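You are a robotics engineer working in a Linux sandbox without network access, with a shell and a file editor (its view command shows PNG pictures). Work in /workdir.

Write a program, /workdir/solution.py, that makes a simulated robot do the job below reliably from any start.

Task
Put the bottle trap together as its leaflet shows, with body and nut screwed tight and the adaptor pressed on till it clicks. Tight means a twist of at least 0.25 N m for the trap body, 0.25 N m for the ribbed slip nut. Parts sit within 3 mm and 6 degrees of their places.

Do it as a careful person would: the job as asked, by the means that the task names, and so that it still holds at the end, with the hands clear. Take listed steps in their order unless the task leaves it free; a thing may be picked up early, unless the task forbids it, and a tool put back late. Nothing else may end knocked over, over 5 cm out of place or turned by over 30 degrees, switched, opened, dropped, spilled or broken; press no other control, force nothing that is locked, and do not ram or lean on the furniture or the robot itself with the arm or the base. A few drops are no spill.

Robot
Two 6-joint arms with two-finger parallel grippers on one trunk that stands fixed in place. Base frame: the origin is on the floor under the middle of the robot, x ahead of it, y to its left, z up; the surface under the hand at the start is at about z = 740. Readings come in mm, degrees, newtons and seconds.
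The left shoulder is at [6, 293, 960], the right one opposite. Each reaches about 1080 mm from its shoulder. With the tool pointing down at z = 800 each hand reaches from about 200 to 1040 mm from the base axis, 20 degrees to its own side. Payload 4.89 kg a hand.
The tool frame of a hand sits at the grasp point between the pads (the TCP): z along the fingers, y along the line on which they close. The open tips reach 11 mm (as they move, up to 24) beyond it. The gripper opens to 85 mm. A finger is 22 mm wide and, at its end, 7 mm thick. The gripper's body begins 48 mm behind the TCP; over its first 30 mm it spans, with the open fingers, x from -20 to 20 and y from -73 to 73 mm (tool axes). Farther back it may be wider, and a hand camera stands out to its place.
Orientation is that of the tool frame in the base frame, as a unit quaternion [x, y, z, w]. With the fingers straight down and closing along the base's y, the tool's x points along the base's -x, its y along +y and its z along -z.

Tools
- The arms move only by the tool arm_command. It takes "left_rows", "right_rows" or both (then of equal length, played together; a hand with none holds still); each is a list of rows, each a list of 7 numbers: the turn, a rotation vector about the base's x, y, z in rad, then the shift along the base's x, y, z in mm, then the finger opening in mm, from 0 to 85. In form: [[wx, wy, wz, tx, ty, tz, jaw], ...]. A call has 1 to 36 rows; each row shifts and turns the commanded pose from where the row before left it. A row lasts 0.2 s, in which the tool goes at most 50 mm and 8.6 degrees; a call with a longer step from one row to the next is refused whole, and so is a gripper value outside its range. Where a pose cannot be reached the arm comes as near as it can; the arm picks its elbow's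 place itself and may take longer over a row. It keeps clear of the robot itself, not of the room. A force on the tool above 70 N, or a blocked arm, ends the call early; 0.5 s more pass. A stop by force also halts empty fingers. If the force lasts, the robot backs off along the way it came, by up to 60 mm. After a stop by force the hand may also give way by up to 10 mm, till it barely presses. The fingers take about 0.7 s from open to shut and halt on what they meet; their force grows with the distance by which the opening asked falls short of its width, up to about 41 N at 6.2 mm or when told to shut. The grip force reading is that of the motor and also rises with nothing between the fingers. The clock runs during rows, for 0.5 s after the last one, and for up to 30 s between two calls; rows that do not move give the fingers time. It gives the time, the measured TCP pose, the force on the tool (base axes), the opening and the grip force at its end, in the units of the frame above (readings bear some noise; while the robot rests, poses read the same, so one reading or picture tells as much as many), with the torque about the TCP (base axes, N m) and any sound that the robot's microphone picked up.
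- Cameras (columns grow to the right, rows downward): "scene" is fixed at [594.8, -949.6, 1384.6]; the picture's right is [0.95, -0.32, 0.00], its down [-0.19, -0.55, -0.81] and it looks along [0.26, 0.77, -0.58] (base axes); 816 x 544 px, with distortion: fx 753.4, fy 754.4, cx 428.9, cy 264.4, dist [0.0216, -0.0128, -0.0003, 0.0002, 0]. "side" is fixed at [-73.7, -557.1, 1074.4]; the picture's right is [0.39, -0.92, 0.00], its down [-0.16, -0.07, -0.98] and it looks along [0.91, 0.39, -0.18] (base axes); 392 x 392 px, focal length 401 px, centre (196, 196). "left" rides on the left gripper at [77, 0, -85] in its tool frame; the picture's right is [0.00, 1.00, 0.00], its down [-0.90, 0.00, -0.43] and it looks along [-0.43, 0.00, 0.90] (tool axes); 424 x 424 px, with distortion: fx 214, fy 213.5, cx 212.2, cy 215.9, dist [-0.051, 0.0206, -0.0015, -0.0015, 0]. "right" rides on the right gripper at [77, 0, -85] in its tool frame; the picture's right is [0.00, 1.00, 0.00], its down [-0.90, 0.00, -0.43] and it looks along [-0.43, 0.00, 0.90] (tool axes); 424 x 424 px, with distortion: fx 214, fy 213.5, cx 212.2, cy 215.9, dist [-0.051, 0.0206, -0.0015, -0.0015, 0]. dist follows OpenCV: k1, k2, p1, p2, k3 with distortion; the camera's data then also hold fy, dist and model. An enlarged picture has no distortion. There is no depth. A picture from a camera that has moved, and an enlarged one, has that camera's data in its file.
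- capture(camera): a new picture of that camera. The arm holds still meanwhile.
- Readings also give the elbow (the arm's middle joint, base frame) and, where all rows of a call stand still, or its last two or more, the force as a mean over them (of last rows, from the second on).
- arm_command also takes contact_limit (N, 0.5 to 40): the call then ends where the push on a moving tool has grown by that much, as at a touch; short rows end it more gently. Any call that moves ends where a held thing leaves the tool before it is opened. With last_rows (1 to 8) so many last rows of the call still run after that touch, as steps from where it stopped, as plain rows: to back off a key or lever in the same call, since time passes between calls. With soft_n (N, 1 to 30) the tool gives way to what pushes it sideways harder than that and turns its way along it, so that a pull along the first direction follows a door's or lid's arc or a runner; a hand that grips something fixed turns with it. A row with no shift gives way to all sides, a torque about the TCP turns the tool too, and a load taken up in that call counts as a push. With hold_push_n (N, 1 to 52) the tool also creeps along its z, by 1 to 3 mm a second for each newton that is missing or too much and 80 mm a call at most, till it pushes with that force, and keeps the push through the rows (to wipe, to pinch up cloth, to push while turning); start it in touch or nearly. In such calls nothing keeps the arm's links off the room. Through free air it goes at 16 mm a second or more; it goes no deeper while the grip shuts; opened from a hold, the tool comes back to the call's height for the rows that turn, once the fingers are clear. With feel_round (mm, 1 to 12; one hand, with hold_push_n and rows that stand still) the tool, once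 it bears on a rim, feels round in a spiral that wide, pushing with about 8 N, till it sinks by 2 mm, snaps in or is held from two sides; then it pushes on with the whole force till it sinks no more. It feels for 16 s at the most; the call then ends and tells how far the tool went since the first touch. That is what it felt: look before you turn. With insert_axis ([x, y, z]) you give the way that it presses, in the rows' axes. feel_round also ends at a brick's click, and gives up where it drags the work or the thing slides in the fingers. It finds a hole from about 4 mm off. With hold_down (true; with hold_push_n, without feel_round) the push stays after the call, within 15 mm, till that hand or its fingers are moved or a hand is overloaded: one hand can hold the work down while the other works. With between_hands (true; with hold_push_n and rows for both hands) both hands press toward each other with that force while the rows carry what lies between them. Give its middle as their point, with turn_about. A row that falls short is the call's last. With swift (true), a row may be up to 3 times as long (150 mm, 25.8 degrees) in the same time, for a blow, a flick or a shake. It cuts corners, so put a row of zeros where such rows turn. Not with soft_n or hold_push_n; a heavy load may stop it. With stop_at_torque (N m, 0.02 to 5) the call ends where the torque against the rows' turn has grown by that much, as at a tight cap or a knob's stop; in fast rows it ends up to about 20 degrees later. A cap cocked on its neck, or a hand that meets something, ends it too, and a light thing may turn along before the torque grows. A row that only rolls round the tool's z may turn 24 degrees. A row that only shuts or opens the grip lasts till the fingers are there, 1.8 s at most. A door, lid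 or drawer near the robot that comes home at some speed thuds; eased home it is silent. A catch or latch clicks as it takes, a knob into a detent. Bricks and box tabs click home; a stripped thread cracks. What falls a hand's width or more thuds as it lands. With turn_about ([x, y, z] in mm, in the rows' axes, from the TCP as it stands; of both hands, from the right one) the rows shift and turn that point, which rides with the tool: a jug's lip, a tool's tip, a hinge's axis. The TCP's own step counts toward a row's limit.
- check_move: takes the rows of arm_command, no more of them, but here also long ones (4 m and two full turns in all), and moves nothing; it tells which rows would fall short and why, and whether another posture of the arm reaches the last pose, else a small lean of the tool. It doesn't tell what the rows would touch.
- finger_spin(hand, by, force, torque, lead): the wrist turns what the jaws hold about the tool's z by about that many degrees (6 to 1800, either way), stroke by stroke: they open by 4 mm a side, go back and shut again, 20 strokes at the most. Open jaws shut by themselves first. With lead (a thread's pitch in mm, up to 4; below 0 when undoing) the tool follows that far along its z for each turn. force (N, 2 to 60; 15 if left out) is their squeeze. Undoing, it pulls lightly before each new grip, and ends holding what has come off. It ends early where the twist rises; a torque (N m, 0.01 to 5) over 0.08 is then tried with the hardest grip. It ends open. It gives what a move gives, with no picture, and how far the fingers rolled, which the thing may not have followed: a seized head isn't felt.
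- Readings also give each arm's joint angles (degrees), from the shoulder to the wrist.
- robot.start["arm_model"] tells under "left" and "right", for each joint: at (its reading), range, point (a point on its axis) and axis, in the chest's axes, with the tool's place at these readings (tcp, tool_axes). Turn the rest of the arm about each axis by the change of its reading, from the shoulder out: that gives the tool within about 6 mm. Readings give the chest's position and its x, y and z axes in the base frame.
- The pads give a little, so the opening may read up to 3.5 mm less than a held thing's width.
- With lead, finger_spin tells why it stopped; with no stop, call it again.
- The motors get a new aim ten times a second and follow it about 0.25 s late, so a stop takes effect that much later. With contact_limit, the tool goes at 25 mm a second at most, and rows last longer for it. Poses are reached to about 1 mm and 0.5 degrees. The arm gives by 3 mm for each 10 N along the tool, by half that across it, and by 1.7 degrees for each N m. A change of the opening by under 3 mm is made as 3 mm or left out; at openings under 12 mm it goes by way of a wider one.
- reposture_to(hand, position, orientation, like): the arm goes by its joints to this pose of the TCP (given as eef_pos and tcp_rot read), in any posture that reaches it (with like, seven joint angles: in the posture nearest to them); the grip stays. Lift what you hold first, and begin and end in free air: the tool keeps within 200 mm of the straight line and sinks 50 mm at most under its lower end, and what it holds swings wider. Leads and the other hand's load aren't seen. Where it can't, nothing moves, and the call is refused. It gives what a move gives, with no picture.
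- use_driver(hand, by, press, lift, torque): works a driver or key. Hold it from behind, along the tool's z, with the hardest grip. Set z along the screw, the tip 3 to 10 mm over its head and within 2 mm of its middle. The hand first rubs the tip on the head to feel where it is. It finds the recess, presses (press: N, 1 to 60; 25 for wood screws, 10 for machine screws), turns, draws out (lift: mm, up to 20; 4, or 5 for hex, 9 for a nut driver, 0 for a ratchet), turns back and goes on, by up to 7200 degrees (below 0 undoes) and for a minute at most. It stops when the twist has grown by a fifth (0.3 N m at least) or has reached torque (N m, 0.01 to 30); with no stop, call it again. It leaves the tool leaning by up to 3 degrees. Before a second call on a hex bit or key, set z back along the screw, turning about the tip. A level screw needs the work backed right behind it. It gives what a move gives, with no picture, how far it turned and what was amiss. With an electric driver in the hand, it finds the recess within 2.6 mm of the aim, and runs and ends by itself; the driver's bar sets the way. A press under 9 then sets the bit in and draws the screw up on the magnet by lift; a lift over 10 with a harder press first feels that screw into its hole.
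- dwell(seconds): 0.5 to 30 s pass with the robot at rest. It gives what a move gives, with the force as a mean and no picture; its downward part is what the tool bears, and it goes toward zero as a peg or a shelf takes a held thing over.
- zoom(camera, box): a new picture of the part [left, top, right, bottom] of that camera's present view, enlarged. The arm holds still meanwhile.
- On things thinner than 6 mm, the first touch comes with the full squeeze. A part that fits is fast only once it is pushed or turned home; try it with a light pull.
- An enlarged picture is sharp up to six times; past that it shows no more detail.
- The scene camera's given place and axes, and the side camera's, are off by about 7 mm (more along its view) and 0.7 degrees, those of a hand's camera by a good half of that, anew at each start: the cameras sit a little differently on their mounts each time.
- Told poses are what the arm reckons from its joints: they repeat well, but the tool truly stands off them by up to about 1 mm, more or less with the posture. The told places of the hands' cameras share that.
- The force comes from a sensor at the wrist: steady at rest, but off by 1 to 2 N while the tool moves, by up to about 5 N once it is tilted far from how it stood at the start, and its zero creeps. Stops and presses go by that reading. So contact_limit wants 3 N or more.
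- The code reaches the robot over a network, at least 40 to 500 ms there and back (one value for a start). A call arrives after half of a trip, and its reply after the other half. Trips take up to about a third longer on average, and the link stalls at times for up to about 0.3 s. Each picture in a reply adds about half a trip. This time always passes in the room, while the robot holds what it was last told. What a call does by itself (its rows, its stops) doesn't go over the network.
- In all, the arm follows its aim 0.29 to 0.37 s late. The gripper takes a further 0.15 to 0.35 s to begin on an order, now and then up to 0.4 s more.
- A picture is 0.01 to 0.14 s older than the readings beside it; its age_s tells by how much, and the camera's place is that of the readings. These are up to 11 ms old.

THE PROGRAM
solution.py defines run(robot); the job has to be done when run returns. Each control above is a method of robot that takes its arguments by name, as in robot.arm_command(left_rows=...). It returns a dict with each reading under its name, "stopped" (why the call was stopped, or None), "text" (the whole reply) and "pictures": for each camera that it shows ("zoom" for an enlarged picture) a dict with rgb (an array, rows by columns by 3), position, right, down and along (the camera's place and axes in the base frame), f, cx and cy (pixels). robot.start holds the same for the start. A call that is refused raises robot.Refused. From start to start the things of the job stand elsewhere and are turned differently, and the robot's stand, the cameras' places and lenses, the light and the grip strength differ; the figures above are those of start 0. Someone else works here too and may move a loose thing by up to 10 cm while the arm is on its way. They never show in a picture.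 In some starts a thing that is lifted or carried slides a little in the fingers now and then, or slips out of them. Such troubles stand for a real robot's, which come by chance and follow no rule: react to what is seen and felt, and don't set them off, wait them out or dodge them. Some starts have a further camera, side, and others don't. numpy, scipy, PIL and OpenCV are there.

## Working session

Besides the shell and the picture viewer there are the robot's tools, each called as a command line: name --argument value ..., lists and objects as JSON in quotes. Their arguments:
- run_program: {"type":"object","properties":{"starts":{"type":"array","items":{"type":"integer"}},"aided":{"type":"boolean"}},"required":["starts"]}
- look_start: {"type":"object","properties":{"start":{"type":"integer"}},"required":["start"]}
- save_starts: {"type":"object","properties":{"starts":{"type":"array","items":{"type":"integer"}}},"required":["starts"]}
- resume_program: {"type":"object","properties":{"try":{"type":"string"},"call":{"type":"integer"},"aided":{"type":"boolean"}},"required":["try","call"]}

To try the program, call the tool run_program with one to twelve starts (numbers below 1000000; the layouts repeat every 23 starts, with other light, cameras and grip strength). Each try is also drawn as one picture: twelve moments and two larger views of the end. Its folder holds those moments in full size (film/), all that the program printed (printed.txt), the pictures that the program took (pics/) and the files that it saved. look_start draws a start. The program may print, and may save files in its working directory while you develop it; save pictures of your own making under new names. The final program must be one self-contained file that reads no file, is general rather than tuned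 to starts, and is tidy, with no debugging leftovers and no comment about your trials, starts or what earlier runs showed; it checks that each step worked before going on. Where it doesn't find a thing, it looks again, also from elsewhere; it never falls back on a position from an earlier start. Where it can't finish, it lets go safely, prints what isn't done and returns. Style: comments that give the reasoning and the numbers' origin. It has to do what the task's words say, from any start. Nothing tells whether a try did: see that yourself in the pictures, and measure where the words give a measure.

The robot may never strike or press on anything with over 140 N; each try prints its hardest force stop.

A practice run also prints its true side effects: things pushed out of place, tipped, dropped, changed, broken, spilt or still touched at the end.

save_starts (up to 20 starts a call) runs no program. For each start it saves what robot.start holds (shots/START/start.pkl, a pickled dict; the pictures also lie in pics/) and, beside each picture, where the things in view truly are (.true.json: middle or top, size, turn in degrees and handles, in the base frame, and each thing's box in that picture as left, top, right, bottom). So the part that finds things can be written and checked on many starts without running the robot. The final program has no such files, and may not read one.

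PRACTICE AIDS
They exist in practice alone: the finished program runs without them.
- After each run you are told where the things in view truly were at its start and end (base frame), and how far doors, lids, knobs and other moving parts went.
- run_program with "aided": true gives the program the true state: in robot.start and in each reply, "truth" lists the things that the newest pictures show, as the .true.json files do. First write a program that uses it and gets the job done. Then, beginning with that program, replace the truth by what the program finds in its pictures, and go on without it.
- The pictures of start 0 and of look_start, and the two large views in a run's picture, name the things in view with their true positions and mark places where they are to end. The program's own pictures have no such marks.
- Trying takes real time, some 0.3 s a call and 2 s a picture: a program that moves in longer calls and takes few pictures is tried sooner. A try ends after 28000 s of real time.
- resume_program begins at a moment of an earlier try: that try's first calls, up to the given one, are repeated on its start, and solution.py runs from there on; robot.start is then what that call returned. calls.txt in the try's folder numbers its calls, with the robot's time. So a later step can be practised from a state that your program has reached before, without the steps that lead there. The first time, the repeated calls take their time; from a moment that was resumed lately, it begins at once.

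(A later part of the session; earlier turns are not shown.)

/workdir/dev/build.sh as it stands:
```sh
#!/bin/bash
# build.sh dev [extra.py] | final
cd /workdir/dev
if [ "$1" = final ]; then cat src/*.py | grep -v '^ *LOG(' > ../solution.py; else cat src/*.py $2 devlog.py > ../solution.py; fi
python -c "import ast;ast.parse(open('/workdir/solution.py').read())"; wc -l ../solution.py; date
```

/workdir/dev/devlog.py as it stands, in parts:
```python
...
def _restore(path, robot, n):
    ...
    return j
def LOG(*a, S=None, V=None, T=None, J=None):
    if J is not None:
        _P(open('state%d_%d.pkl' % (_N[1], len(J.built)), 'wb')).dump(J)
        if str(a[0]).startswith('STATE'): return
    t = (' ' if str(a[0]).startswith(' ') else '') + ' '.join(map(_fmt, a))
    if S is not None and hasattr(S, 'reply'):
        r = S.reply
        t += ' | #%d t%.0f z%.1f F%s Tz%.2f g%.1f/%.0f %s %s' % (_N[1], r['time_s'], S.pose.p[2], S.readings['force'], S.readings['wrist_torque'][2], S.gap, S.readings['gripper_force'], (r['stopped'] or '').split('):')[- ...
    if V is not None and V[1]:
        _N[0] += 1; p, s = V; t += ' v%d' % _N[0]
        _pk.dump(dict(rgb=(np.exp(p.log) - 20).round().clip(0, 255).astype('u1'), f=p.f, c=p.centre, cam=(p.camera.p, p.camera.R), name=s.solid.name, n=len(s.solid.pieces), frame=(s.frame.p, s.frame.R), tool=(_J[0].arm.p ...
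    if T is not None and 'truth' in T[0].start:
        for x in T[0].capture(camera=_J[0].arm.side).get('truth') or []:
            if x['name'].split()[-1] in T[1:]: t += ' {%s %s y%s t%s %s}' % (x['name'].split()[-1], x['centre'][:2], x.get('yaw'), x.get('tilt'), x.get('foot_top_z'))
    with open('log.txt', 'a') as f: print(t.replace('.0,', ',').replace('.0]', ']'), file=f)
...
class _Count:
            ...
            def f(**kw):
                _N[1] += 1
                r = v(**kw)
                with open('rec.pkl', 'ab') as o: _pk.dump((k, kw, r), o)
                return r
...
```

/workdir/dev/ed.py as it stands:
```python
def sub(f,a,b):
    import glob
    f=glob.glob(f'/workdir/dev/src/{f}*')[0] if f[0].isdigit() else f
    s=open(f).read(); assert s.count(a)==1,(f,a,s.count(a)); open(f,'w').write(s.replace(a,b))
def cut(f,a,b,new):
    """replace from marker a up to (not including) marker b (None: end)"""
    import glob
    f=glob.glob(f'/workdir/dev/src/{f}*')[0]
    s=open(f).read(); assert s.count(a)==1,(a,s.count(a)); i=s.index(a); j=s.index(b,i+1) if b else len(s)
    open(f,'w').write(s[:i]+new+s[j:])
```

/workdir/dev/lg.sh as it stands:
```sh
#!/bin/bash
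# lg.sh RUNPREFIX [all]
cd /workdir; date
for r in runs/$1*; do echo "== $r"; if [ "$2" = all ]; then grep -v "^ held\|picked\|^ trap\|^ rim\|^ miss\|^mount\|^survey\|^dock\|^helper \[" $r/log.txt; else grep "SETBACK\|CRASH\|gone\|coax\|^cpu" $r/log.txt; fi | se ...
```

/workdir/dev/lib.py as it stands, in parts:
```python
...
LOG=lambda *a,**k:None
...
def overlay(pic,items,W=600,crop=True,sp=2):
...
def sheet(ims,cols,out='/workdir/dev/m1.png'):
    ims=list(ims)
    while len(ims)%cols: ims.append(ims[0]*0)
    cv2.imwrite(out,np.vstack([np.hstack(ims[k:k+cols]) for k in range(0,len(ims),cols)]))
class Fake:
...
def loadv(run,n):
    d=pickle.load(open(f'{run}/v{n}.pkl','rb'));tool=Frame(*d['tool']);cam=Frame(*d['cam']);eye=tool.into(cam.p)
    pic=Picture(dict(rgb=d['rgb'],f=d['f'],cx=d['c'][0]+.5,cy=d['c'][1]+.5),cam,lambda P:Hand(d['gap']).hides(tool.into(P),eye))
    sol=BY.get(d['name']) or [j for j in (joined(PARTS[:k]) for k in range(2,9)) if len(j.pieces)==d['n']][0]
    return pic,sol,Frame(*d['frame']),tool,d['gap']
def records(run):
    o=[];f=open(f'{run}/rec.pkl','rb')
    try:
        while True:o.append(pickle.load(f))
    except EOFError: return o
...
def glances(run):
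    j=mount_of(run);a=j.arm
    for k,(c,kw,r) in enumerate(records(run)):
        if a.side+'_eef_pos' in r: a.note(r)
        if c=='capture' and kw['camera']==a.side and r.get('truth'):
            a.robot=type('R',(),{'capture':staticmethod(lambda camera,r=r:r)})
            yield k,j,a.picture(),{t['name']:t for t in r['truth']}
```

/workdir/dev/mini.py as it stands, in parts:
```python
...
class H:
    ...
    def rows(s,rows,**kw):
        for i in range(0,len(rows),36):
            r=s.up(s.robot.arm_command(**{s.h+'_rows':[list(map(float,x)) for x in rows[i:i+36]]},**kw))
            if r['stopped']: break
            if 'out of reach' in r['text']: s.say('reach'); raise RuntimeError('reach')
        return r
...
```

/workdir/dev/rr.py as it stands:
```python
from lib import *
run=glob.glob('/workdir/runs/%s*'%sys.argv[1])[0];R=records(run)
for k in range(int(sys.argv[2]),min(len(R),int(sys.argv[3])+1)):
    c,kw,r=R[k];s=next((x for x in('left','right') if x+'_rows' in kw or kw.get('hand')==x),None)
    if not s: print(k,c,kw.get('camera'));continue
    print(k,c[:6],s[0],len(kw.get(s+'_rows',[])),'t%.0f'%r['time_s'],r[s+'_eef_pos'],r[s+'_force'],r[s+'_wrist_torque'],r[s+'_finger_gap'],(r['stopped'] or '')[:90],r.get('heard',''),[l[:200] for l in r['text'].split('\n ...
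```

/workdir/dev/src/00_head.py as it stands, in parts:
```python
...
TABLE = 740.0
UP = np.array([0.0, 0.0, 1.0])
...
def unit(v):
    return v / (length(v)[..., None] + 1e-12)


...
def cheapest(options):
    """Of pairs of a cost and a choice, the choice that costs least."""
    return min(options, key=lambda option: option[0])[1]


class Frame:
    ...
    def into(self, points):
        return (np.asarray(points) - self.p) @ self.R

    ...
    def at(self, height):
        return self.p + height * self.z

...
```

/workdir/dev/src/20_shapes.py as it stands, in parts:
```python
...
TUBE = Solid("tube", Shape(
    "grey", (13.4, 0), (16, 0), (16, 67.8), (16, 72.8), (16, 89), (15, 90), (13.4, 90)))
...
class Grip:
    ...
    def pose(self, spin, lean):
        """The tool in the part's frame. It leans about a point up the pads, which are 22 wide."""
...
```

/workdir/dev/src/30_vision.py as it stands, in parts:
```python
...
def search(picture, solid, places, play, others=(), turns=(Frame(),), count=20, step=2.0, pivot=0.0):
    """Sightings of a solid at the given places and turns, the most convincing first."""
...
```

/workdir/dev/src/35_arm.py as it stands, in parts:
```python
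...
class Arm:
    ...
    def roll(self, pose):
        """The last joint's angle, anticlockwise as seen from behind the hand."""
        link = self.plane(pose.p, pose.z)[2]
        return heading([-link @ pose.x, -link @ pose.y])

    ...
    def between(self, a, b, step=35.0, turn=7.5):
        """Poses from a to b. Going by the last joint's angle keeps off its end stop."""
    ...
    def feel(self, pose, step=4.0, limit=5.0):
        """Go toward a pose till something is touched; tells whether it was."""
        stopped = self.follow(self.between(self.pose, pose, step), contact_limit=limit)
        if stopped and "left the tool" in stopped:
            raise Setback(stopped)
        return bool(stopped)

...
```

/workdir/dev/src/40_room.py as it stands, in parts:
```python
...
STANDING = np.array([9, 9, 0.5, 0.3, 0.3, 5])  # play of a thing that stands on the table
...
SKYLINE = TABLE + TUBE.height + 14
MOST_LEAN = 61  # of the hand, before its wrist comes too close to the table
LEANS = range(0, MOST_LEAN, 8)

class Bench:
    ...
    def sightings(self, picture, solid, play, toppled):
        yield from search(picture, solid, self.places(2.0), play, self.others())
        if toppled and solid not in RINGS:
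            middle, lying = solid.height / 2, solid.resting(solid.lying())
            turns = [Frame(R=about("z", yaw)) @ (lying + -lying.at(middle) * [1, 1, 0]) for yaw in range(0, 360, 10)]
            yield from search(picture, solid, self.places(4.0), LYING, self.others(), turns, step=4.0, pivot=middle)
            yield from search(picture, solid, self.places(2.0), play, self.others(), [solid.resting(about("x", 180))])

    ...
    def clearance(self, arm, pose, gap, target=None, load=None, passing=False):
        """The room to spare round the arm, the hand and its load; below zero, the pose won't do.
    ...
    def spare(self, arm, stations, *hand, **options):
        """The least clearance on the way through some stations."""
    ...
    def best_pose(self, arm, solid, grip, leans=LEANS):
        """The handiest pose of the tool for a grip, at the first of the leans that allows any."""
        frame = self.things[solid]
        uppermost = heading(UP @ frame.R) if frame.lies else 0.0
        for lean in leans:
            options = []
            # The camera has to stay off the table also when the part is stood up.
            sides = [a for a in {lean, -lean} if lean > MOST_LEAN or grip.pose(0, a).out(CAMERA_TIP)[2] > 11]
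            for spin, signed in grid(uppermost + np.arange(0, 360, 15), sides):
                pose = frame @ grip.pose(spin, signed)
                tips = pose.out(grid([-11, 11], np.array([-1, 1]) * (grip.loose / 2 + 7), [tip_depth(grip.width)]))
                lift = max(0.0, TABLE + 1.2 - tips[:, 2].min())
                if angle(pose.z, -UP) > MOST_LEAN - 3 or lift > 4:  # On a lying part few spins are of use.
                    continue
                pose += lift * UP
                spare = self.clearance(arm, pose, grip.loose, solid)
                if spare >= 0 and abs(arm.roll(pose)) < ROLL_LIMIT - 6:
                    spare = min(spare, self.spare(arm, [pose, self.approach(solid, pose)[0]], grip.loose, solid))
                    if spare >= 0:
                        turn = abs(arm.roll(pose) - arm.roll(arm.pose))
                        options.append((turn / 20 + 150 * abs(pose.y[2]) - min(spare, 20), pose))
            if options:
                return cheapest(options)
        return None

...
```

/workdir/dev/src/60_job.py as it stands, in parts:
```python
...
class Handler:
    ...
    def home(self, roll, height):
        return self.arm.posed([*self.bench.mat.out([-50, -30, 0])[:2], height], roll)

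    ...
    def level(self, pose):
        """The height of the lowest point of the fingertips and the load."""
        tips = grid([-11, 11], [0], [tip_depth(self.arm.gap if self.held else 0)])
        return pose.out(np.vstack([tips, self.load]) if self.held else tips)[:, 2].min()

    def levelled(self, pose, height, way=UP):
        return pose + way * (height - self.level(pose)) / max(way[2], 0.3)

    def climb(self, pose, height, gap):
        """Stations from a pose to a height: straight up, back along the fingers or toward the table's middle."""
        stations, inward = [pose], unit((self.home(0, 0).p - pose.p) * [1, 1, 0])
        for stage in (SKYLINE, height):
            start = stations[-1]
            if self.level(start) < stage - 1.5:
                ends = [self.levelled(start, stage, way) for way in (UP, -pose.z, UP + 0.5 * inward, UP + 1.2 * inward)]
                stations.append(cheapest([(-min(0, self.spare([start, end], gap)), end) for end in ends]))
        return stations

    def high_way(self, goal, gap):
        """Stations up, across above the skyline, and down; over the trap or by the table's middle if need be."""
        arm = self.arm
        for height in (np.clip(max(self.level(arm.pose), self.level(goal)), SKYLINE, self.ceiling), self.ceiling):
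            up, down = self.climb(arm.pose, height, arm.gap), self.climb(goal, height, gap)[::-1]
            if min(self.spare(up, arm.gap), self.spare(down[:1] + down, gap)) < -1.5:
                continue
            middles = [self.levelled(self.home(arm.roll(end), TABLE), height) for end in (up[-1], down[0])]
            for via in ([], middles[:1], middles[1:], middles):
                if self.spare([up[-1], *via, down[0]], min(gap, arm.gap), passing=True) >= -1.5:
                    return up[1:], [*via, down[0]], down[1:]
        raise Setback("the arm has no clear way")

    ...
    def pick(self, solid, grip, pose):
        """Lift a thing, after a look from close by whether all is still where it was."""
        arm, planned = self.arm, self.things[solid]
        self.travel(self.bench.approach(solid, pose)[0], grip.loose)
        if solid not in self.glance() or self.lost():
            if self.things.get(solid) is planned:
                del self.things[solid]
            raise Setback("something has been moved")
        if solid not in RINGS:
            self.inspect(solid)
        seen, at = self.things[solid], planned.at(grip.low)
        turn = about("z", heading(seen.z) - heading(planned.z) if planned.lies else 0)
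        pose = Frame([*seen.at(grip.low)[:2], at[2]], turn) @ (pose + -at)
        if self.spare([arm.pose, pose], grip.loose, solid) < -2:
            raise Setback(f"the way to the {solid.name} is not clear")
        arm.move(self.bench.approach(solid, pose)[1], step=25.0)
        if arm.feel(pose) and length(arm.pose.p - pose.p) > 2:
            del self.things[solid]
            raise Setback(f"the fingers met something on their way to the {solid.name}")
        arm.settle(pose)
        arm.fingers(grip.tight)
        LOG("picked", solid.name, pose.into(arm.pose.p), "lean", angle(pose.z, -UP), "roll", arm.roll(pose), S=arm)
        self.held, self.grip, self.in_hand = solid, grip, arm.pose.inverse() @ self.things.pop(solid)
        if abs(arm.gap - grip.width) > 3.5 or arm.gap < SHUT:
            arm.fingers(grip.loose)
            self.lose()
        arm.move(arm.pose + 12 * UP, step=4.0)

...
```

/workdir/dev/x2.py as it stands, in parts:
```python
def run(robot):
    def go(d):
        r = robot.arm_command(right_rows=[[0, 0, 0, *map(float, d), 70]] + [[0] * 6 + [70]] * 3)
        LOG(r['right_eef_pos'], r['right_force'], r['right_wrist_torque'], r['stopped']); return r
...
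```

```bash
cd /workdir; for r in runs/032*; do echo == $r; grep "dropped\|SETBACK\|set down\|left\|gone\|lean [1-9]" $r/log.txt | sed 's/ Tz[-0-9.]*//; s/the force on the tool chang/touch/' | cut -c1-170 | uniq | head -40; done
```

```text
== runs/032_start54
picked adaptor [-0.16 0.54 0.32] lean 8.01 roll 13.75 | #29 t73 z781.6 F[-0.5, -0.2, 0.2] g48.6/36  
set down adaptor [ 688.31 -177.24 739.87] 0.00 | #35 t85 z781.6 F[0.4, -0.7, 0.3] g48.6/36  touch 
 left {adaptor [688, -178] y-146.0 t0 [740, 776]}
dropped adaptor [ 702.17 -162.34 740. ] {adaptor [519, 32] y-55.0 t84 [24, 89]}
dropped adaptor [ 702.17 -162.34 740. ] {adaptor [488, -81] y0.0 t76 [-7, 55]}
dropped adaptor [ 702.17 -162.34 740. ] {adaptor [403, 78] y-121.0 t76 [-7, 55]}
SETBACK the arm has no clear way | #54 t118 z868.0 F[0.6, 2, -0.2] g85.0/0   {body [999, -248] y0.0 t0 [740, 820]}
SETBACK the arm has no clear way | #55 t118 z868.0 F[0.6, 2, -0.2] g85.0/0   {body [999, -248] y0.0 t0 [740, 820]}
SETBACK the arm has no clear way | #56 t118 z868.0 F[0.6, 2, -0.2] g85.0/0   {body [999, -248] y0.0 t0 [740, 820]}
SETBACK the arm has no clear way | #57 t118 z868.0 F[0.6, 2, -0.2] g85.0/0   {body [999, -248] y0.0 t0 [740, 820]}
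SETBACK the arm has no clear way | #58 t118 z868.0 F[0.6, 2, -0.2] g85.0/0   {body [999, -248] y0.0 t0 [740, 820]}
SETBACK the arm has no clear way | #59 t118 z868.0 F[0.6, 2, -0.2] g85.0/0   {body [999, -248] y0.0 t0 [740, 820]}
SETBACK the arm has no clear way | #60 t118 z868.0 F[0.6, 2, -0.2] g85.0/0   {body [999, -248] y0.0 t0 [740, 820]}
== runs/032_start55
picked sieve [ 0.27 -0.08 -0.22] lean 16.01 roll 42.30 | #38 t84 z822.1 F[-0.6, 0.1, 0.5] g16.8/38  
set down sieve [455.48 510.02 739.86] 0.00 | #44 t93 z822.2 F[-0.8, 0.1, 0.9] g16.8/37  touch 
 left {sieve [455, 510] y-66.0 t0 [740, 810]}
dropped sieve [435. 470. 740.] {sieve [399, 529] y125.0 t0 [740, 810]}
dropped nut [535. 470. 740.] {nut [508, 525] y-135.0 t0 [740, 763]}
dropped adaptor [495. 350. 740.] {adaptor [448, 470] y11.0 t76 [729, 799]}
dropped adaptor [495. 350. 740.] {adaptor [427, 473] y0.0 t76 [732, 795]}
picked adaptor [ 0.13 -0.06 0.11] lean 12.71 roll -115.69 | #120 t246 z780.1 F[-0.9, 0.4, 0.2] g48.8/37  
set down adaptor [525.9 416.26 759.2 ] 76.00 | #126 t256 z780.3 F[-0.9, -0.5, 0.3] g48.8/36  touch 
 left {adaptor [511, 428] y41.0 t76 [736, 791]}
set down bowl [426.21 317.17 740.02] 0.00 | #144 t288 z804.9 F[-0.1, -0.2, 0.3] g51.1/37  touch 
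 left {bowl [426, 318] y-13.0 t0 [740, 796]}
picked seal [-0.56 -0.26 0.16] lean 15.99 roll 100.56 | #188 t378 z768.5 F[-1, -0.7, 0.3] g4.0/33  
set down seal [594.79 490.37 740.07] 0.00 | #192 t386 z768.5 F[-0.3, 0.1, 1] g4.0/33  touch 
 left {seal [595, 487] y-22.0 t0 [740, 747]}
picked nut [0.36 0.04 0.27] lean 7.95 roll 48.09 | #296 t629 z765.6 F[-0.5, -0.1, 0.2] g48.0/37  
set down nut [455.26 509.67 740.02] 0.00 | #302 t638 z765.5 F[-0.1, 0.1, 1] g48.0/37  touch 
 left {nut [455, 510] y-135.0 t0 [740, 763]}
picked adaptor [ 0.87 0.02 -0.14] lean 25.42 roll -84.77 | #340 t775 z778.9 F[0, 0.5, 0.4] g48.8/37  
set down adaptor [494.98 450.85 739.09] 0.00 | #346 t785 z780.0 F[-2.3, -0.7, 0] g48.8/37  touch 
 left {adaptor [495, 451] y41.0 t0 [740, 776]}
== runs/032_start56
dropped nut [ 744.02 -126.26 740. ] {nut [765, -173] y-27.0 t0 [740, 763]}
dropped tube [ 877.45 -477.53 740. ] {tube [872, -515] y123.0 t90 [740, 773]}
dropped sieve [ 632.88 -241.35 740. ] {sieve [679, -200] y95.0 t0 [740, 810]}
set down adaptor [ 691.8 -409.4 740.33] 0.00 | #100 t211 z781.2 F[0, -0.5, 0.7] g48.4/42  touch 
 left {adaptor [692, -408] y-67.0 t0 [740, 776]}
set down bowl [ 613.11 -290.03 740.83] 0.00 | #117 t242 z804.6 F[0.1, -0.4, 0.6] g51.6/42  touch 
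 left {bowl [613, -289] y-71.0 t0 [740, 796]}
picked tube [-0.08 -0.11 -0.41] lean 57.75 roll -129.90 | #208 t476 z765.2 F[0.4, -0.5, 0.4] g31.2/43  
set down tube [ 835.66 -548.52 741.01] 0.00 | #214 t488 z835.4 F[-0.6, -1, 2.1] g31.2/42  touch 
 left {tube [836, -546] y159.0 t0 [740, 830]}
```

```bash
cd /workdir/dev; python - <<'E'
from ed import *
sub('40','or lift > 4:','or lift * -pose.z[2] > 4.5:')
E
cat >> lib.py <<'E'
def restore(run,name):
    import __main__
    g=globals();src=open('/workdir/dev/devlog.py').read()
    exec(src[:src.index('def LOG(')],g);g['_J']=[None]
    run=glob.glob('/workdir/runs/%s*'%run)[0];f=glob.glob(f'{run}/state{name}_*.pkl')[0]
    return _restore(f,Fake({}),int(f[:-4].split('_')[-1]))
E
python - <<'E'
from lib import *
j=restore('032_start54',54);a=j.arm
print(j.bench.mat.into(a.pose.p),a.pose.z@j.bench.mat.R,a.roll(a.pose),a.readings['joint angles'],j.bench.clearance(a,a.pose,85))
up=j.climb(a.pose,j.ceiling,85);print([p.p for p in up],j.spare(up,85))
g=j.home(np.clip(a.roll(a.pose),-120,120),TABLE+270)
print([round(j.bench.clearance(a,p,85,passing=True),1) for p in a.between(up[-1],g,25,15)])
E
```

```text
[-180.81  -82.24  128.  ] [-0.45 -0.62 -0.64] 0.36415046812938245 [10.1, 67.5, 0.0, 25.8, 43.2, 89.3, -0.4] 32.31526156736467
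[array([ 688. , -168.3,  868. ]), array([ 688.  , -168.3 ,  939.34])] -inf
[np.float64(95.2), np.float64(106.4), np.float64(120.6), np.float64(136.7), np.float64(150.8), np.float64(165.2), np.float64(177.5)]
```

```bash
cd /workdir/dev; python - <<'E'
from ed import *
cut('60','    def climb(self, pose, height, gap):','    def high_way(self','''    def climb(self, pose, height, gap):
        """Stations from a pose toward a height: straight up, back along the fingers, or drawing in as well."""
        stations = [pose]
        inward, homeward = (unit((p - pose.p) * [1, 1, 0]) for p in (self.home(0, 0).p, self.arm.base))
        for stage in (SKYLINE, height):
            start = stations[-1]
            if self.level(start) < stage - 1.5:
                ends = [self.levelled(start, stage, way)
                        for way in (UP, -pose.z, UP + 0.5 * inward, UP + 1.2 * inward, UP + homeward)]
                lack, end = min(((-min(0, self.spare([start, end], gap)), end) for end in ends), key=lambda pair: pair[0])
                stations += [end] if lack <= 1.5 else []
        return stations

''')
sub('60','''                lack, end = min(((-min(0, self.spare([start, end], gap)), end) for end in ends), key=lambda pair: pair[0])
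                stations += [end] if lack <= 1.5 else []
''','''                stations += cheapest([(-min(0, self.spare([start, end], gap)), [end]) for end in ends] + [(SLACK, [])])
''')
sub('60','''            if min(self.spare(up, arm.gap), self.spare(down[:1] + down, gap)) < -1.5:
                continue
''','')
s=open('src/60_job.py').read()
s=s.replace('>= -1.5','>= -SLACK').replace('< -1.5','< -SLACK').replace('stage - 1.5','stage - SLACK').replace('grip.loose, solid) < -2:','grip.loose, solid) < -SLACK:')
open('src/60_job.py','w').write(s)
s=open('src/40_room.py').read()
s=s.replace('< -2:','< -SLACK:').replace('''LEANS = range''','''SLACK = 2.0  # of a planned margin, this much may be lost by the time that the hand is there
LEANS = range''')
open('src/40_room.py','w').write(s)
E
(python t_plan.py 101 0 1 2 3 4 5 > /tmp/p1.txt) & python t_plan.py 100 9 13 14 16 17 20 > /tmp/p100.txt; wait; cat /tmp/p1.txt /tmp/p100.txt | grep '!!!'; ./build.sh dev
```

```text
   <tube -198 125 y-175 t90> !!!!!! the tube is out of the hand's reach 
   <nut -68 193 y-10 t90> !!!!!! the nut is out of the hand's reach 
   <nut -115 208 y60 t90> !!!!!! the nut is out of the hand's reach 
   <tube -63 198 y29 t90> !!!!!! the tube is out of the hand's reach 
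   <adaptor 205 209 y0 t180> adaptor56 !!!!!! there is no place to set the adaptor down | 410s cpu 72
   <tube 45 205 y-179 t90> !!!!!! the tube is out of the hand's reach 
   <adaptor -186 214 y122 t76> !!!!!! the adaptor is out of the hand's reach | 416s cpu 29
1788 ../solution.py
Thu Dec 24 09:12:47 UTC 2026
```

run_program --starts '[57,58,59,62,64,65,66,67]' --aided true

```text
start 57: the program ran to its end; ended at 612 s after 272 calls; force stops 0; side effects: none; picture: runs/033_start57/film.png
truly, at the start (base frame, mm): trap bowl middle [864.0, -250.0, 768.0], turned 46.0 degrees; scrap sieve middle [720.0, -320.0, 775.0], turned 138.0 degrees; bowl seal middle [866.0, -107.0, 743.0], turned -65.0 degrees; inlet tube middle [919.0, -365.0, 785.0], turned -160.0 degrees; tube washer middle [701.0, -207.0, 743.0], turned 33.0 degrees; trap body middle [851.0, -470.0, 780.0], turned 27.0 degrees; ribbed slip nut middle [781.0, -283.0, 752.0], turned 52.0 degrees; waste adaptor middle [798.0, -195.0, 758.0], turned -129.0 degrees; wooden linen tray middle [608.0, -566.0, 751.0], turned -135.0 degrees
truly, at the end (base frame, mm): trap bowl middle [619.0, -276.0, 768.0], turned 44.0 degrees; scrap sieve middle [619.0, -277.0, 779.0], turned 31.0 degrees; bowl seal middle [619.0, -276.0, 777.0], turned 112.0 degrees; inlet tube middle [1033.0, -316.0, 756.0], turned 108.0 degrees; tube washer middle [701.0, -207.0, 743.0], turned 33.0 degrees; trap body middle [607.0, -283.0, 821.0], turned -149.0 degrees; ribbed slip nut middle [781.0, -283.0, 752.0], turned 52.0 degrees; waste adaptor middle [798.0, -195.0, 758.0], turned -129.0 degrees; wooden linen tray middle [608.0, -566.0, 751.0], turned -135.0 degrees
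Not done: something has been moved. Still to be fitted: tube, washer, nut, adaptor.

start 58: the program ran to its end; ended at 554 s after 237 calls; force stops 0; side effects: none; picture: runs/033_start58/film.png
truly, at the start (base frame, mm): trap bowl middle [900.0, -380.0, 768.0], turned 37.0 degrees; scrap sieve middle [697.0, -231.0, 775.0], turned 92.0 degrees; bowl seal middle [769.0, -282.0, 743.0], turned -97.0 degrees; inlet tube middle [979.0, -183.0, 785.0], turned -43.0 degrees; tube washer middle [792.0, -166.0, 743.0], turned 110.0 degrees; trap body middle [874.0, -97.0, 780.0], turned -168.0 degrees; ribbed slip nut middle [889.0, -219.0, 752.0], turned -45.0 degrees; waste adaptor middle [806.0, -21.0, 758.0], turned -51.0 degrees; hand towel middle [445.0, -562.0, 760.0], its own corners [[540.0, -600.0, 741.0], [509.0, -508.0, 741.0], [290.0, -562.0, 741.0], [461.0, -544.0, 768.0]], 24% lying open; wooden linen tray middle [643.0, -460.0, 751.0], turned -135.0 degrees
truly, at the end (base frame, mm): trap bowl middle [696.0, -127.0, 768.0], turned 54.0 degrees; scrap sieve middle [696.0, -127.0, 779.0], turned 13.0 degrees; bowl seal middle [696.0, -127.0, 777.0], turned -84.0 degrees; inlet tube middle [696.0, -126.0, 884.0], turned -74.0 degrees; tube washer middle [695.0, -127.0, 864.0], turned 132.0 degrees; trap body middle [682.0, -126.0, 821.0], turned 177.0 degrees; ribbed slip nut middle [696.0, -127.0, 860.0], turned -56.0 degrees; waste adaptor middle [696.0, -126.0, 931.0], turned -80.0 degrees; wooden linen tray middle [643.0, -460.0, 751.0], turned -135.0 degrees

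start 59: the program ran to its end; ended at 722 s after 333 calls; force stops 0; side effects: none; picture: runs/033_start59/film.png
truly, at the start (base frame, mm): trap bowl middle [761.0, 465.0, 768.0], turned -121.0 degrees; scrap sieve middle [538.0, 523.0, 775.0], turned 104.0 degrees; bowl seal middle [531.0, 419.0, 743.0], turned -115.0 degrees; inlet tube middle [620.0, 273.0, 785.0], turned 110.0 degrees; tube washer middle [808.0, 227.0, 743.0], turned 103.0 degrees; trap body middle [484.0, 283.0, 780.0], turned 64.0 degrees; ribbed slip nut middle [791.0, 318.0, 752.0], turned -129.0 degrees; waste adaptor middle [668.0, 361.0, 758.0], turned 162.0 degrees; wooden linen tray middle [680.0, 30.0, 751.0], turned -90.0 degrees; hand towel middle [612.0, -182.0, 760.0], its own corners [[706.0, -142.0, 741.0], [619.0, -99.0, 741.0], [503.0, -292.0, 741.0], [610.0, -158.0, 768.0]], 24% lying open
truly, at the end (base frame, mm): trap bowl middle [475.0, 305.0, 768.0], turned -142.0 degrees; scrap sieve middle [474.0, 305.0, 779.0], turned 13.0 degrees; bowl seal middle [475.0, 305.0, 777.0], turned -130.0 degrees; inlet tube middle [474.0, 305.0, 884.0], turned 143.0 degrees; tube washer middle [475.0, 305.0, 864.0], turned 112.0 degrees; trap body middle [484.0, 316.0, 821.0], turned 50.0 degrees; ribbed slip nut middle [475.0, 305.0, 860.0], turned -105.0 degrees; waste adaptor middle [474.0, 305.0, 931.0], turned 117.0 degrees; hand towel middle [612.0, -182.0, 760.0], its own corners [[706.0, -142.0, 741.0], [619.0, -99.0, 741.0], [503.0, -292.0, 741.0], [610.0, -158.0, 768.0]], 24% lying open; wooden linen tray middle [680.0, 30.0, 751.0], turned -90.0 degrees

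start 62: the program ran to its end; ended at 672 s after 269 calls; force stops 0; side effects: none; picture: runs/033_start62/film.png
truly, at the start (base frame, mm): trap bowl middle [557.0, 526.0, 768.0], turned 113.0 degrees; scrap sieve middle [739.0, 338.0, 775.0], turned -166.0 degrees; bowl seal middle [686.0, 557.0, 743.0], turned 10.0 degrees; inlet tube middle [646.0, 314.0, 785.0], turned -22.0 degrees; tube washer middle [701.0, 438.0, 743.0], turned -97.0 degrees; trap body middle [805.0, 424.0, 780.0], turned -16.0 degrees; ribbed slip nut middle [877.0, 277.0, 752.0], turned 53.0 degrees; waste adaptor middle [534.0, 325.0, 758.0], turned 65.0 degrees; wooden linen tray middle [730.0, 80.0, 751.0], turned -90.0 degrees; hand towel middle [662.0, -133.0, 760.0], its own corners [[756.0, -92.0, 741.0], [669.0, -49.0, 741.0], [553.0, -242.0, 741.0], [660.0, -109.0, 768.0]], 24% lying open
truly, at the end (base frame, mm): trap bowl middle [528.0, 300.0, 768.0], turned 91.0 degrees; scrap sieve middle [527.0, 300.0, 779.0], turned 133.0 degrees; bowl seal middle [528.0, 300.0, 777.0], turned -89.0 degrees; inlet tube middle [528.0, 300.0, 884.0], turned -22.0 degrees; tube washer middle [528.0, 301.0, 864.0], turned -112.0 degrees; trap body middle [540.0, 293.0, 821.0], turned -28.0 degrees; ribbed slip nut middle [528.0, 300.0, 860.0], turned 16.0 degrees; waste adaptor middle [528.0, 300.0, 931.0], turned 39.0 degrees; hand towel middle [662.0, -133.0, 760.0], its own corners [[756.0, -92.0, 741.0], [669.0, -49.0, 741.0], [553.0, -242.0, 741.0], [660.0, -109.0, 768.0]], 24% lying open; wooden linen tray middle [730.0, 80.0, 751.0], turned -90.0 degrees

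start 64: the program ran to its end; ended at 629 s after 241 calls; force stops 0; side effects: none; picture: runs/033_start64/film.png
truly, at the start (base frame, mm): trap bowl middle [766.0, -191.0, 768.0], turned -39.0 degrees; scrap sieve middle [932.0, -316.0, 775.0], turned 63.0 degrees; bowl seal middle [870.0, -116.0, 743.0], turned 74.0 degrees; inlet tube middle [982.0, -199.0, 785.0], turned -33.0 degrees; tube washer middle [907.0, -411.0, 743.0], turned 96.0 degrees; trap body middle [842.0, -291.0, 780.0], turned 37.0 degrees; ribbed slip nut middle [848.0, -497.0, 752.0], turned -118.0 degrees; waste adaptor middle [700.0, -261.0, 758.0], turned -97.0 degrees; hand towel middle [445.0, -633.0, 760.0], its own corners [[540.0, -670.0, 741.0], [509.0, -578.0, 741.0], [290.0, -633.0, 741.0], [461.0, -614.0, 768.0]], 24% lying open; wooden linen tray middle [643.0, -530.0, 751.0], turned -135.0 degrees
truly, at the end (base frame, mm): trap bowl middle [738.0, -158.0, 768.0], turned -41.0 degrees; scrap sieve middle [738.0, -158.0, 779.0], turned 60.0 degrees; bowl seal middle [739.0, -158.0, 777.0], turned 73.0 degrees; inlet tube middle [738.0, -158.0, 884.0], turned -82.0 degrees; tube washer middle [738.0, -159.0, 864.0], turned 97.0 degrees; trap body middle [748.0, -148.0, 821.0], turned 46.0 degrees; ribbed slip nut middle [738.0, -158.0, 860.0], turned -132.0 degrees; waste adaptor middle [738.0, -158.0, 931.0], turned -67.0 degrees; wooden linen tray middle [643.0, -530.0, 751.0], turned -135.0 degrees

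start 65: the program ran to its end; ended at 542 s after 247 calls; force stops 0; side effects: none; picture: runs/033_start65/film.png
truly, at the start (base frame, mm): trap bowl middle [808.0, -245.0, 768.0], turned -20.0 degrees; scrap sieve middle [1046.0, -437.0, 775.0], turned 5.0 degrees; bowl seal middle [942.0, -300.0, 743.0], turned 130.0 degrees; inlet tube middle [857.0, -554.0, 785.0], turned 148.0 degrees; tube washer middle [813.0, -438.0, 743.0], turned -57.0 degrees; trap body middle [881.0, -165.0, 780.0], turned 173.0 degrees; ribbed slip nut middle [835.0, -359.0, 752.0], turned -146.0 degrees; waste adaptor middle [688.0, -360.0, 758.0], turned 136.0 degrees; wooden linen tray middle [679.0, -637.0, 751.0], turned -135.0 degrees; hand towel middle [480.0, -739.0, 760.0], its own corners [[575.0, -777.0, 741.0], [544.0, -685.0, 741.0], [325.0, -739.0, 741.0], [496.0, -721.0, 768.0]], 24% lying open
truly, at the end (base frame, mm): trap bowl middle [785.0, -252.0, 768.0], turned -25.0 degrees; scrap sieve middle [785.0, -252.0, 779.0], turned -76.0 degrees; bowl seal middle [786.0, -252.0, 777.0], turned 125.0 degrees; inlet tube middle [785.0, -252.0, 884.0], turned 116.0 degrees; tube washer middle [786.0, -252.0, 864.0], turned -34.0 degrees; trap body middle [791.0, -239.0, 821.0], turned 65.0 degrees; ribbed slip nut middle [785.0, -252.0, 860.0], turned 174.0 degrees; waste adaptor middle [785.0, -252.0, 931.0], turned 106.0 degrees; wooden linen tray middle [679.0, -637.0, 751.0], turned -135.0 degrees

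start 66: the program ran to its end; ended at 550 s after 256 calls; force stops 0; side effects: none; picture: runs/033_start66/film.png
truly, at the start (base frame, mm): trap bowl middle [800.0, -333.0, 768.0], turned -40.0 degrees; scrap sieve middle [801.0, -189.0, 775.0], turned -20.0 degrees; bowl seal middle [646.0, -212.0, 743.0], turned -156.0 degrees; inlet tube middle [871.0, -435.0, 785.0], turned 114.0 degrees; tube washer middle [937.0, -241.0, 743.0], turned -133.0 degrees; trap body middle [958.0, -375.0, 780.0], turned 127.0 degrees; ribbed slip nut middle [750.0, -392.0, 752.0], turned -29.0 degrees; waste adaptor middle [680.0, -312.0, 758.0], turned 67.0 degrees; hand towel middle [410.0, -668.0, 760.0], its own corners [[505.0, -706.0, 741.0], [473.0, -614.0, 741.0], [255.0, -668.0, 741.0], [425.0, -650.0, 768.0]], 24% lying open; wooden linen tray middle [608.0, -566.0, 751.0], turned -135.0 degrees
truly, at the end (base frame, mm): trap bowl middle [695.0, -203.0, 768.0], turned -24.0 degrees; scrap sieve middle [695.0, -202.0, 779.0], turned -114.0 degrees; bowl seal middle [695.0, -202.0, 777.0], turned 177.0 degrees; inlet tube middle [695.0, -203.0, 884.0], turned 113.0 degrees; tube washer middle [696.0, -203.0, 864.0], turned -125.0 degrees; trap body middle [688.0, -190.0, 821.0], turned 119.0 degrees; ribbed slip nut middle [695.0, -203.0, 860.0], turned -49.0 degrees; waste adaptor middle [695.0, -203.0, 931.0], turned 82.0 degrees; wooden linen tray middle [608.0, -566.0, 751.0], turned -135.0 degrees

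start 67: the program ran to its end; ended at 597 s after 242 calls; force stops 0; side effects: none; picture: runs/033_start67/film.png
truly, at the start (base frame, mm): trap bowl middle [664.0, -326.0, 768.0], turned 86.0 degrees; scrap sieve middle [804.0, -217.0, 775.0], turned 24.0 degrees; bowl seal middle [810.0, -77.0, 743.0], turned -138.0 degrees; inlet tube middle [818.0, -321.0, 785.0], turned -66.0 degrees; tube washer middle [753.0, -389.0, 743.0], turned 4.0 degrees; trap body middle [950.0, -213.0, 780.0], turned -44.0 degrees; ribbed slip nut middle [921.0, -357.0, 752.0], turned -49.0 degrees; waste adaptor middle [761.0, -130.0, 758.0], turned 45.0 degrees; wooden linen tray middle [608.0, -566.0, 751.0], turned -135.0 degrees; hand towel middle [410.0, -668.0, 760.0], its own corners [[505.0, -706.0, 741.0], [473.0, -614.0, 741.0], [255.0, -668.0, 741.0], [425.0, -650.0, 768.0]], 24% lying open
truly, at the end (base frame, mm): trap bowl middle [618.0, -279.0, 768.0], turned 83.0 degrees; scrap sieve middle [618.0, -279.0, 779.0], turned -84.0 degrees; bowl seal middle [618.0, -279.0, 777.0], turned 144.0 degrees; inlet tube middle [618.0, -278.0, 884.0], turned -114.0 degrees; tube washer middle [618.0, -279.0, 864.0], turned 6.0 degrees; trap body middle [606.0, -287.0, 821.0], turned -149.0 degrees; ribbed slip nut middle [618.0, -279.0, 860.0], turned -82.0 degrees; waste adaptor middle [618.0, -278.0, 931.0], turned 30.0 degrees; wooden linen tray middle [608.0, -566.0, 751.0], turned -135.0 degrees
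```

```bash
cd /workdir/dev; sed -i "s/s\/the force on the tool chang\/touch\/;/s\/the force on the tool chang\/touch\/; s\/ (right hand): the held thing left the tool; the commanded pose is now the measured one\/ SLIP\/; s\/ (left hand): the held thing left the tool; the commanded pose is now the measured one\/ SLIP\/; s\/the held thing left the too\/\/;/" lg.sh; ./lg.sh 033; cat > slips.py <<'E'
from lib import *
import re
for run in sorted(r for a in sys.argv[1:] for r in glob.glob('/workdir/runs/%s*'%a)):
  R=records(run)
  for k,(c,kw,r) in enumerate(R):
    if 'left the tool' in (r.get('stopped') or ''):
        s='right' if 'right_rows' in kw else 'left'
        n=int(re.search(r'row (\d+)',r['stopped']).group(1)) if 'row ' in r['stopped'] else 99; rows=np.array(kw[s+'_rows'])
        p=[x for x in R[:k] if s+'_eef_pos' in x[2]][-1][2]
        t0={t['name']:t for t in p['truth']}
        ch=[(t['name'].split()[-1],np.array(t0[t['name']]['centre'],int),np.array(t['centre'],int),t.get('tilt')) for t in R[k+3][2].get('truth',[]) if t['name'] in t0 and np.abs(np.subtract(t['centre'],t0[t['name']]['centre'])).max()>3]
        print(run[-12:],k,'row',n,'of',len(rows),'z',rows[:n,5].cumsum()[-6:].round(),'moved',np.subtract(r[s+'_eef_pos'],p[s+'_eef_pos']).round(),*[' '.join(map(str,c)) for c in ch])
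E
python slips.py 032 033
```

```text
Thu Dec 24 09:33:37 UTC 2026
== runs/033_start57
SETBACK stopped in row 10 SLIP | #114 t228 z840.9 F[1.6, 0.5, 1.5] g6.1/23    {body [760, -431] y11.0 t31 [736, 847]}
SETBACK stopped in row 4 SLIP | #117 t231 z939.9 F[0.4, 0.4, -0.4] g0.0/19    {body [917, -430] y168.0 t103 [721, 819]}
 gone tube None
SETBACK something has been moved | #126 t257 z869.4 F[0.7, 0.2, 0.3] g76.8/0   {body [917, -441] y165.0 t90 [728, 805]}
 gone body None
SETBACK something has been moved | #152 t306 z870.5 F[-0.1, 0.2, 0.1] g54.7/0   {body [876, -394] y173.0 t90 [728, 805]}
SETBACK something has been moved | #200 t453 z868.9 F[0.9, 0.6, -0.1] g48.3/0   {tube [1033, -316] y108.0 t90 [735, 777]}
SETBACK something has been moved | #211 t476 z868.6 F[0.4, 0.6, 0.3] g48.3/0   {tube [1033, -316] y108.0 t90 [735, 777]}
SETBACK something has been moved | #222 t499 z868.4 F[0.6, 0.2, -0.2] g48.3/0   {tube [1033, -316] y108.0 t90 [735, 777]}
 gone tube (0.09 0.19)
SETBACK something has been moved | #233 t522 z869.4 F[0.1, 0.6, 0.3] g48.3/0   {tube [1033, -316] y108.0 t90 [735, 777]}
 gone tube (0.10 0.21)
SETBACK something has been moved | #243 t546 z868.5 F[0.6, 0.7, -0.3] g48.3/0   {tube [1033, -316] y108.0 t90 [735, 777]}
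SETBACK something has been moved | #254 t572 z868.5 F[0.1, 0.4, -0.2] g48.3/0   {tube [1033, -316] y108.0 t90 [735, 777]}
 gone tube (0.10 0.21)
SETBACK something has been moved | #265 t595 z869.1 F[0.3, 0.5, -0.5] g48.3/0   {tube [1033, -316] y108.0 t90 [735, 777]}
cpu 123.96
== runs/033_start58
cpu 39.77
== runs/033_start59
SETBACK the bowl is the other way round | #44 t95 z868.4 F[0.6, -0.1, 0] g68.0/0   {bowl [761, 465] y-121.0 t0 [740, 796]}
SETBACK the bowl is the other way round | #50 t104 z849.5 F[1.4, 0.9, -0.8] g68.0/0   {bowl [761, 465] y-121.0 t0 [740, 796]}
 coax 0.38 | #222 t458 z892.9 F[0.3, -0.5, 0.4] g36.0/0   {washer [475, 307] y111.0 t1 [861, 868]}
 coax -0.52 | #228 t471 z892.0 F[-0.1, -0.4, 1] g36.0/0   {washer [475, 307] y111.0 t1 [861, 868]}
SETBACK the washer is not on the trap | #234 t477 z967.2 F[0.4, -0.6, -0.3] g70.0/0   {washer [475, 307] y111.0 t1 [861, 868]}
 coax 0.37 | #260 t532 z892.9 F[0.5, -0.5, 0.5] g36.0/0   {washer [475, 307] y111.0 t1 [861, 868]}
 coax -0.53 | #266 t545 z892.0 F[0.7, -0.3, 0.5] g36.0/0   {washer [475, 307] y111.0 t1 [861, 868]}
cpu 58.47
== runs/033_start62
SETBACK the bowl is not in the fingers | #46 t106 z804.8 F[0.2, -0.8, 0.1] g68.0/0   {bowl [622, 479] y112.0 t0 [740, 796]}
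cpu 59.22
== runs/033_start64
 gone body None
cpu 47.27
== runs/033_start65
cpu 41.20
== runs/033_start66
cpu 45.10
== runs/033_start67
cpu 41.81
/033_start57 114 row 10 of 24 z [-0. -0. -0. -0. -0. -0.] moved [-88.  71.   1.] tube [ 919 -365  785] [1037 -321  758] 87 body [ 851 -470  791] [ 925 -395  781] 137
/033_start57 117 row 4 of 4 z [24. 47. 71. 71.] moved [ 0.  0. 71.] tube [ 919 -365  785] [1033 -316  756] 90 body [ 760 -431  819] [ 917 -441  767] 90
```

```bash
cd /workdir/dev; python rr.py 033_start57 110 118 | cut -c1-150; python - <<'E'
from lib import *
R=records('/workdir/runs/033_start57')
for k in range(111,120):
    c,kw,r=R[k]
    if r.get('truth'): print(k,c,r.get('time_s'),[(t['name'].split()[-1],t['centre'],t.get('tilt')) for t in r['truth'] if t['name'].split()[-1] in('body','tube')])
E
echo; grep -h "inspect" ../runs/033*/log.txt | awk '{gsub(/\(/,"",$4); if (NR%2) {n=$2;t=$3;a=$4} else print n,int(t),a,$4}' | sort | awk '{k=$1" "$2; s[k]=s[k]" "$3"/"$4} END{for(k in s) print k, s[k]}' | sed 's/0\././g' | sort; grep -h "seat " ../runs/03[13]*/log.txt | awk '{s[$2]=s[$2]" "$3"/"$4"/"$6} END{for(k in s) print k, s[k]}' | sed 's/0\././g'
```

```text
110 arm_co r 2 t220 [838.5, -477.2, 827.9] [0.2, 0.7, 0.6] [-0.08, 0.01, 0.0] 55.1   []
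111 arm_co r 2 t221 [839.3, -476.0, 828.6] [-0.1, 0.1, 0.2] [-0.01, -0.04, -0.01] 55.1   []
112 arm_co r 3 t223 [839.4, -476.0, 828.6] [0.3, 0.3, 0.1] [-0.05, 0.06, -0.01] 39.1   []
113 arm_co r 4 t224 [839.3, -476.0, 840.0] [0.4, 0.2, -0.8] [-0.02, 0.03, -0.02] 39.1   []
114 arm_co r 24 t228 [751.4, -404.7, 840.9] [1.6, 0.5, 1.5] [0.03, 0.08, 0.02] 6.1 stopped in row 10 (right hand): the held thing left the tool; the c
115 capture right
116 arm_co r 3 t230 [751.3, -404.7, 868.8] [0.5, 0.3, -0.7] [-0.02, 0.04, -0.01] 6.1   []
117 arm_co r 4 t231 [751.3, -404.7, 939.9] [0.4, 0.4, -0.4] [-0.05, 0.04, -0.01] 0.0 stopped in row 4 (right hand): the held thing left the tool; the 
118 capture right
111 arm_command 220.8 [('tube', [919.0, -365.0, 785.0], 0), ('body', [851.0, -470.0, 780.0], 0)]
112 arm_command 222.6 [('tube', [919.0, -365.0, 785.0], 0), ('body', [851.0, -470.0, 780.0], 0)]
113 arm_command 224.2 [('tube', [919.0, -365.0, 785.0], 0), ('body', [851.0, -470.0, 791.0], 0)]
114 arm_command 228.2 [('tube', [919.0, -365.0, 785.0], 0), ('body', [760.0, -431.0, 792.0], 31)]
115 capture None [('tube', [919.0, -365.0, 785.0], 0), ('body', [760.0, -431.0, 792.0], 31)]
116 arm_command 230.0 [('tube', [919.0, -365.0, 785.0], 0), ('body', [760.0, -431.0, 819.0], 31)]
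117 arm_command 231.4 [('tube', [1037.0, -321.0, 758.0], 87), ('body', [925.0, -395.0, 781.0], 137)]
118 capture None [('tube', [1033.0, -318.0, 756.0], 90), ('body', [917.0, -430.0, 770.0], 103)]
119 arm_command 233.7 [('tube', [1033.0, -316.0, 756.0], 90), ('body', [917.0, -441.0, 767.0], 90)]

adaptor 0  .52/.27 .58/.28 .59/.29 .62/.27 .63/.29 .63/.30 .65/.30 .66/.31
body 0  .46/.16 .54/.18 .57/.25 .58/.18 .59/.17 .59/.19 .60/.13 .60/.19 .60/.23 .62/.20 .63/.24 .65/.14
body 89  .56/.15 .64/.28
bowl 0  .54/.39 .56/.36 .57/.35 .60/.43 .61/.35 .67/.71 .67/.75 .68/.45 .70/.48 .70/.50
bowl 179  .40/.64
nut 0  .57/.31 .63/.27 .64/.32 .65/.31 .67/.22 .69/.33 .71/.24
sieve 0  .53/None .57/None .60/.11 .63/.12 .67/None .67/None .67/None .69/None .70/.11 .72/.15
tube 0  .67/.52 .71/.55 .72/.59 .72/.64 .73/.57 .73/.60 .73/.61 .74/.59 .77/.64
sieve  .30/.55/-.06 .32/.69/.54 .31/.64/.26 .29/.56/.46 .34/.65/.36 .30/.54/-.27 .27/.57/.78 .32/.65/.95 .41/.63/-.57 .31/.57/.03 .29/.54/.66 .27/.54/.43 .27/.56/-.18 .28/.54/.44
washer  .58/.70/-.97 .65/.71/-.84 .61/.69/.49 .65/.75/.13 .42/.49/-.02 .61/.71/-.05 .07/.30/-.42 .07/.29/-.06 .07/.30/-.58 .16/.38/-.77 .35/.42/.60 .54/.60/-.09 .52/.61/.33 .37/.48/.53 .57/.67/-.55
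tube  .13/.54/-.57 .42/.74/.37 .18/.67/-.08 .20/.59/-.40 .25/.63/-.33 .33/.73/.33 .23/.57/-.65 .27/.66/-.29 .29/.69/.03 .24/.69/-.60 .20/.53/-.55 .17/.53/-.10
seal  .21/.63/-.33 .28/.71/.10 .24/.66/-.38 .13/.45/-.22 .26/.75/.48 .22/.60/-.62 .19/.60/-.14 .26/.68/.26 .31/.77/-.66 .26/.70/-.30 .20/.62/.16 .18/.57/-.72 .17/.55/-.89 .21/.58/-.48
```

```bash
cd /workdir/dev; grep -n "trap\|seat washer" ../runs/033_start59/log.txt | grep -B1 "seat washer" | cut -c1-90 | head -4; sed -n '/#200 t453/,/#211 t476/p' ../runs/033_start57/log.txt | cut -c1-100; python - <<'E'
from lib import *
run='/workdir/runs/033_start57'
ims=[]
for k,j,pic,th in glances(run):
    if 195<k<215:
        print(k,j.arm.pose.p,j.arm.pose.z,j.bench.mat.into(np.array([1033,-316,756])))
        if k in(199,203,210): ims.append(overlay(pic,[],500,False))
import re
L=open('/workdir/runs/033_start59/log.txt').read().split('\n');i=[n for n,l in enumerate(L) if 'seat washer' in l][0]
n=int(L[i-1].split('v')[-1]);pic,sol,f,tool,g=loadv('/workdir/runs/033_start59',n);ims.append(overlay(pic,[],500,False))
sheet(ims,len(ims))
E
```

```text
93: trap (0.31 0.47 1.00 [-0.58 -0.09 -0.09] 1.06) v40
94: seat washer 0.07 0.30 0.57 -0.42 {washer [475, 307] y111.0 t1 [861, 868]}
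97: trap (0.30 0.48 0.99 [ 0.35 -0.64 -0.07] 1.36) v41
98: seat washer 0.07 0.29 0.52 -0.06 {washer [475, 307] y111.0 t1 [861, 868]}
SETBACK something has been moved | #200 t453 z868.9 F[0.9, 0.6, -0.1] Tz0.01 g48.3/0   {tube [1033, 
 seeking ['tube']
 seeking ['tube']
SETBACK something has been moved | #211 t476 z868.6 F[0.4, 0.6, 0.3] Tz0.00 g48.3/0   {tube [1033, -
196 [ 697.4 -273.5  920.2] [-0. -0. -1.] [167.58 159.1   16.  ]
200 [ 988.1 -329.   868.9] [ 0.16  0.06 -0.98] [167.58 159.1   16.  ]
201 [ 988.1 -329.   868.9] [ 0.16  0.06 -0.98] [167.58 159.1   16.  ]
206 [ 750.  -296.6 1009.7] [-0. -0. -1.] [167.58 159.1   16.  ]
211 [ 989.9 -328.   868.6] [ 0.17  0.06 -0.98] [167.58 159.1   16.  ]
212 [ 989.9 -328.   868.6] [ 0.17  0.06 -0.98] [167.58 159.1   16.  ]
```

View /workdir/dev/m1.png

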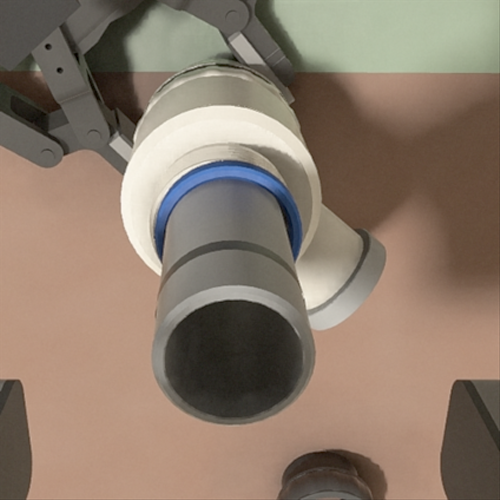

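```bash
cd /workdir/dev; python - <<'E'
from lib import *
run='/workdir/runs/033_start57'
ims=[]
J=restore('033_start57',200)
for k,j,pic,th in glances(run):
    if k==206:
        for s in J.bench.sightings(pic,TUBE,STANDING,True): print(s.frame.at(45),s.frame.z,s.merit,s.support)
    if k in(200,206): ims.append(overlay(pic,[],600,False))
sheet(ims,len(ims))
E
python rr.py 033_start57 200 212 | cut -c1-80
```

```text
[1063.   -365.98  785.  ] [-0. -0.  1.] 0.05700999069153849 0.1884628119130949
[ 760.18 -285.84  785.01] [-0. -0.  1.] 0.051441269992372946 0.30908111380248804
[ 779.44 -213.57  785.01] [ 0. -0.  1.] 0.04383194635226942 0.22378681074456674
[1032.29 -316.02  755.96] [0.95 0.31 0.01] 0.20690150086039508 0.3742711857661295
[1044.61 -324.08  756.01] [ 0.16  0.99 -0.  ] 0.03387144346067402 0.132484231438932
[1063.93 -333.02  755.99] [-0.17 -0.99  0.  ] 0.02161946101461798 0.09629439264358526
[ 781.31 -282.11  784.99] [-0.  0. -1.] 0.06214892130597835 0.24006544112309283
[ 762.49 -293.03  785.  ] [-0.  0. -1.] 0.05634318939599168 0.24539428649719716
[1062.72 -364.13  785.  ] [ 0.  0. -1.] 0.04000367424839133 0.12703949065155012
200 capture right
201 capture right
202 arm_co r 2 t455 [988.2, -328.9, 870.1] [0.6, 0.8, -0.3] [-0.1, 0.08, 0.0] 48
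203 arm_co r 4 t457 [987.5, -328.8, 941.4] [0.7, 0.5, -0.9] [-0.06, 0.06, -0.01]
204 arm_co r 9 t460 [749.8, -296.5, 1009.9] [0.3, 1.0, -0.1] [-0.11, 0.06, 0.0] 
205 arm_co r 3 t462 [750.0, -296.6, 1009.7] [0.2, 0.4, 0.3] [-0.04, 0.02, 0.01] 
206 capture right
207 zoom scene
208 arm_co r 3 t472 [750.1, -296.6, 1009.7] [0.2, 0.4, 0.4] [-0.05, 0.03, 0.01] 
209 arm_co r 8 t475 [977.0, -331.7, 941.6] [0.9, 0.5, -0.3] [-0.05, 0.09, 0.0] 4
210 arm_co r 4 t476 [989.9, -328.0, 868.6] [0.4, 0.6, 0.3] [-0.08, 0.06, 0.0] 48
211 capture right
212 capture right
```

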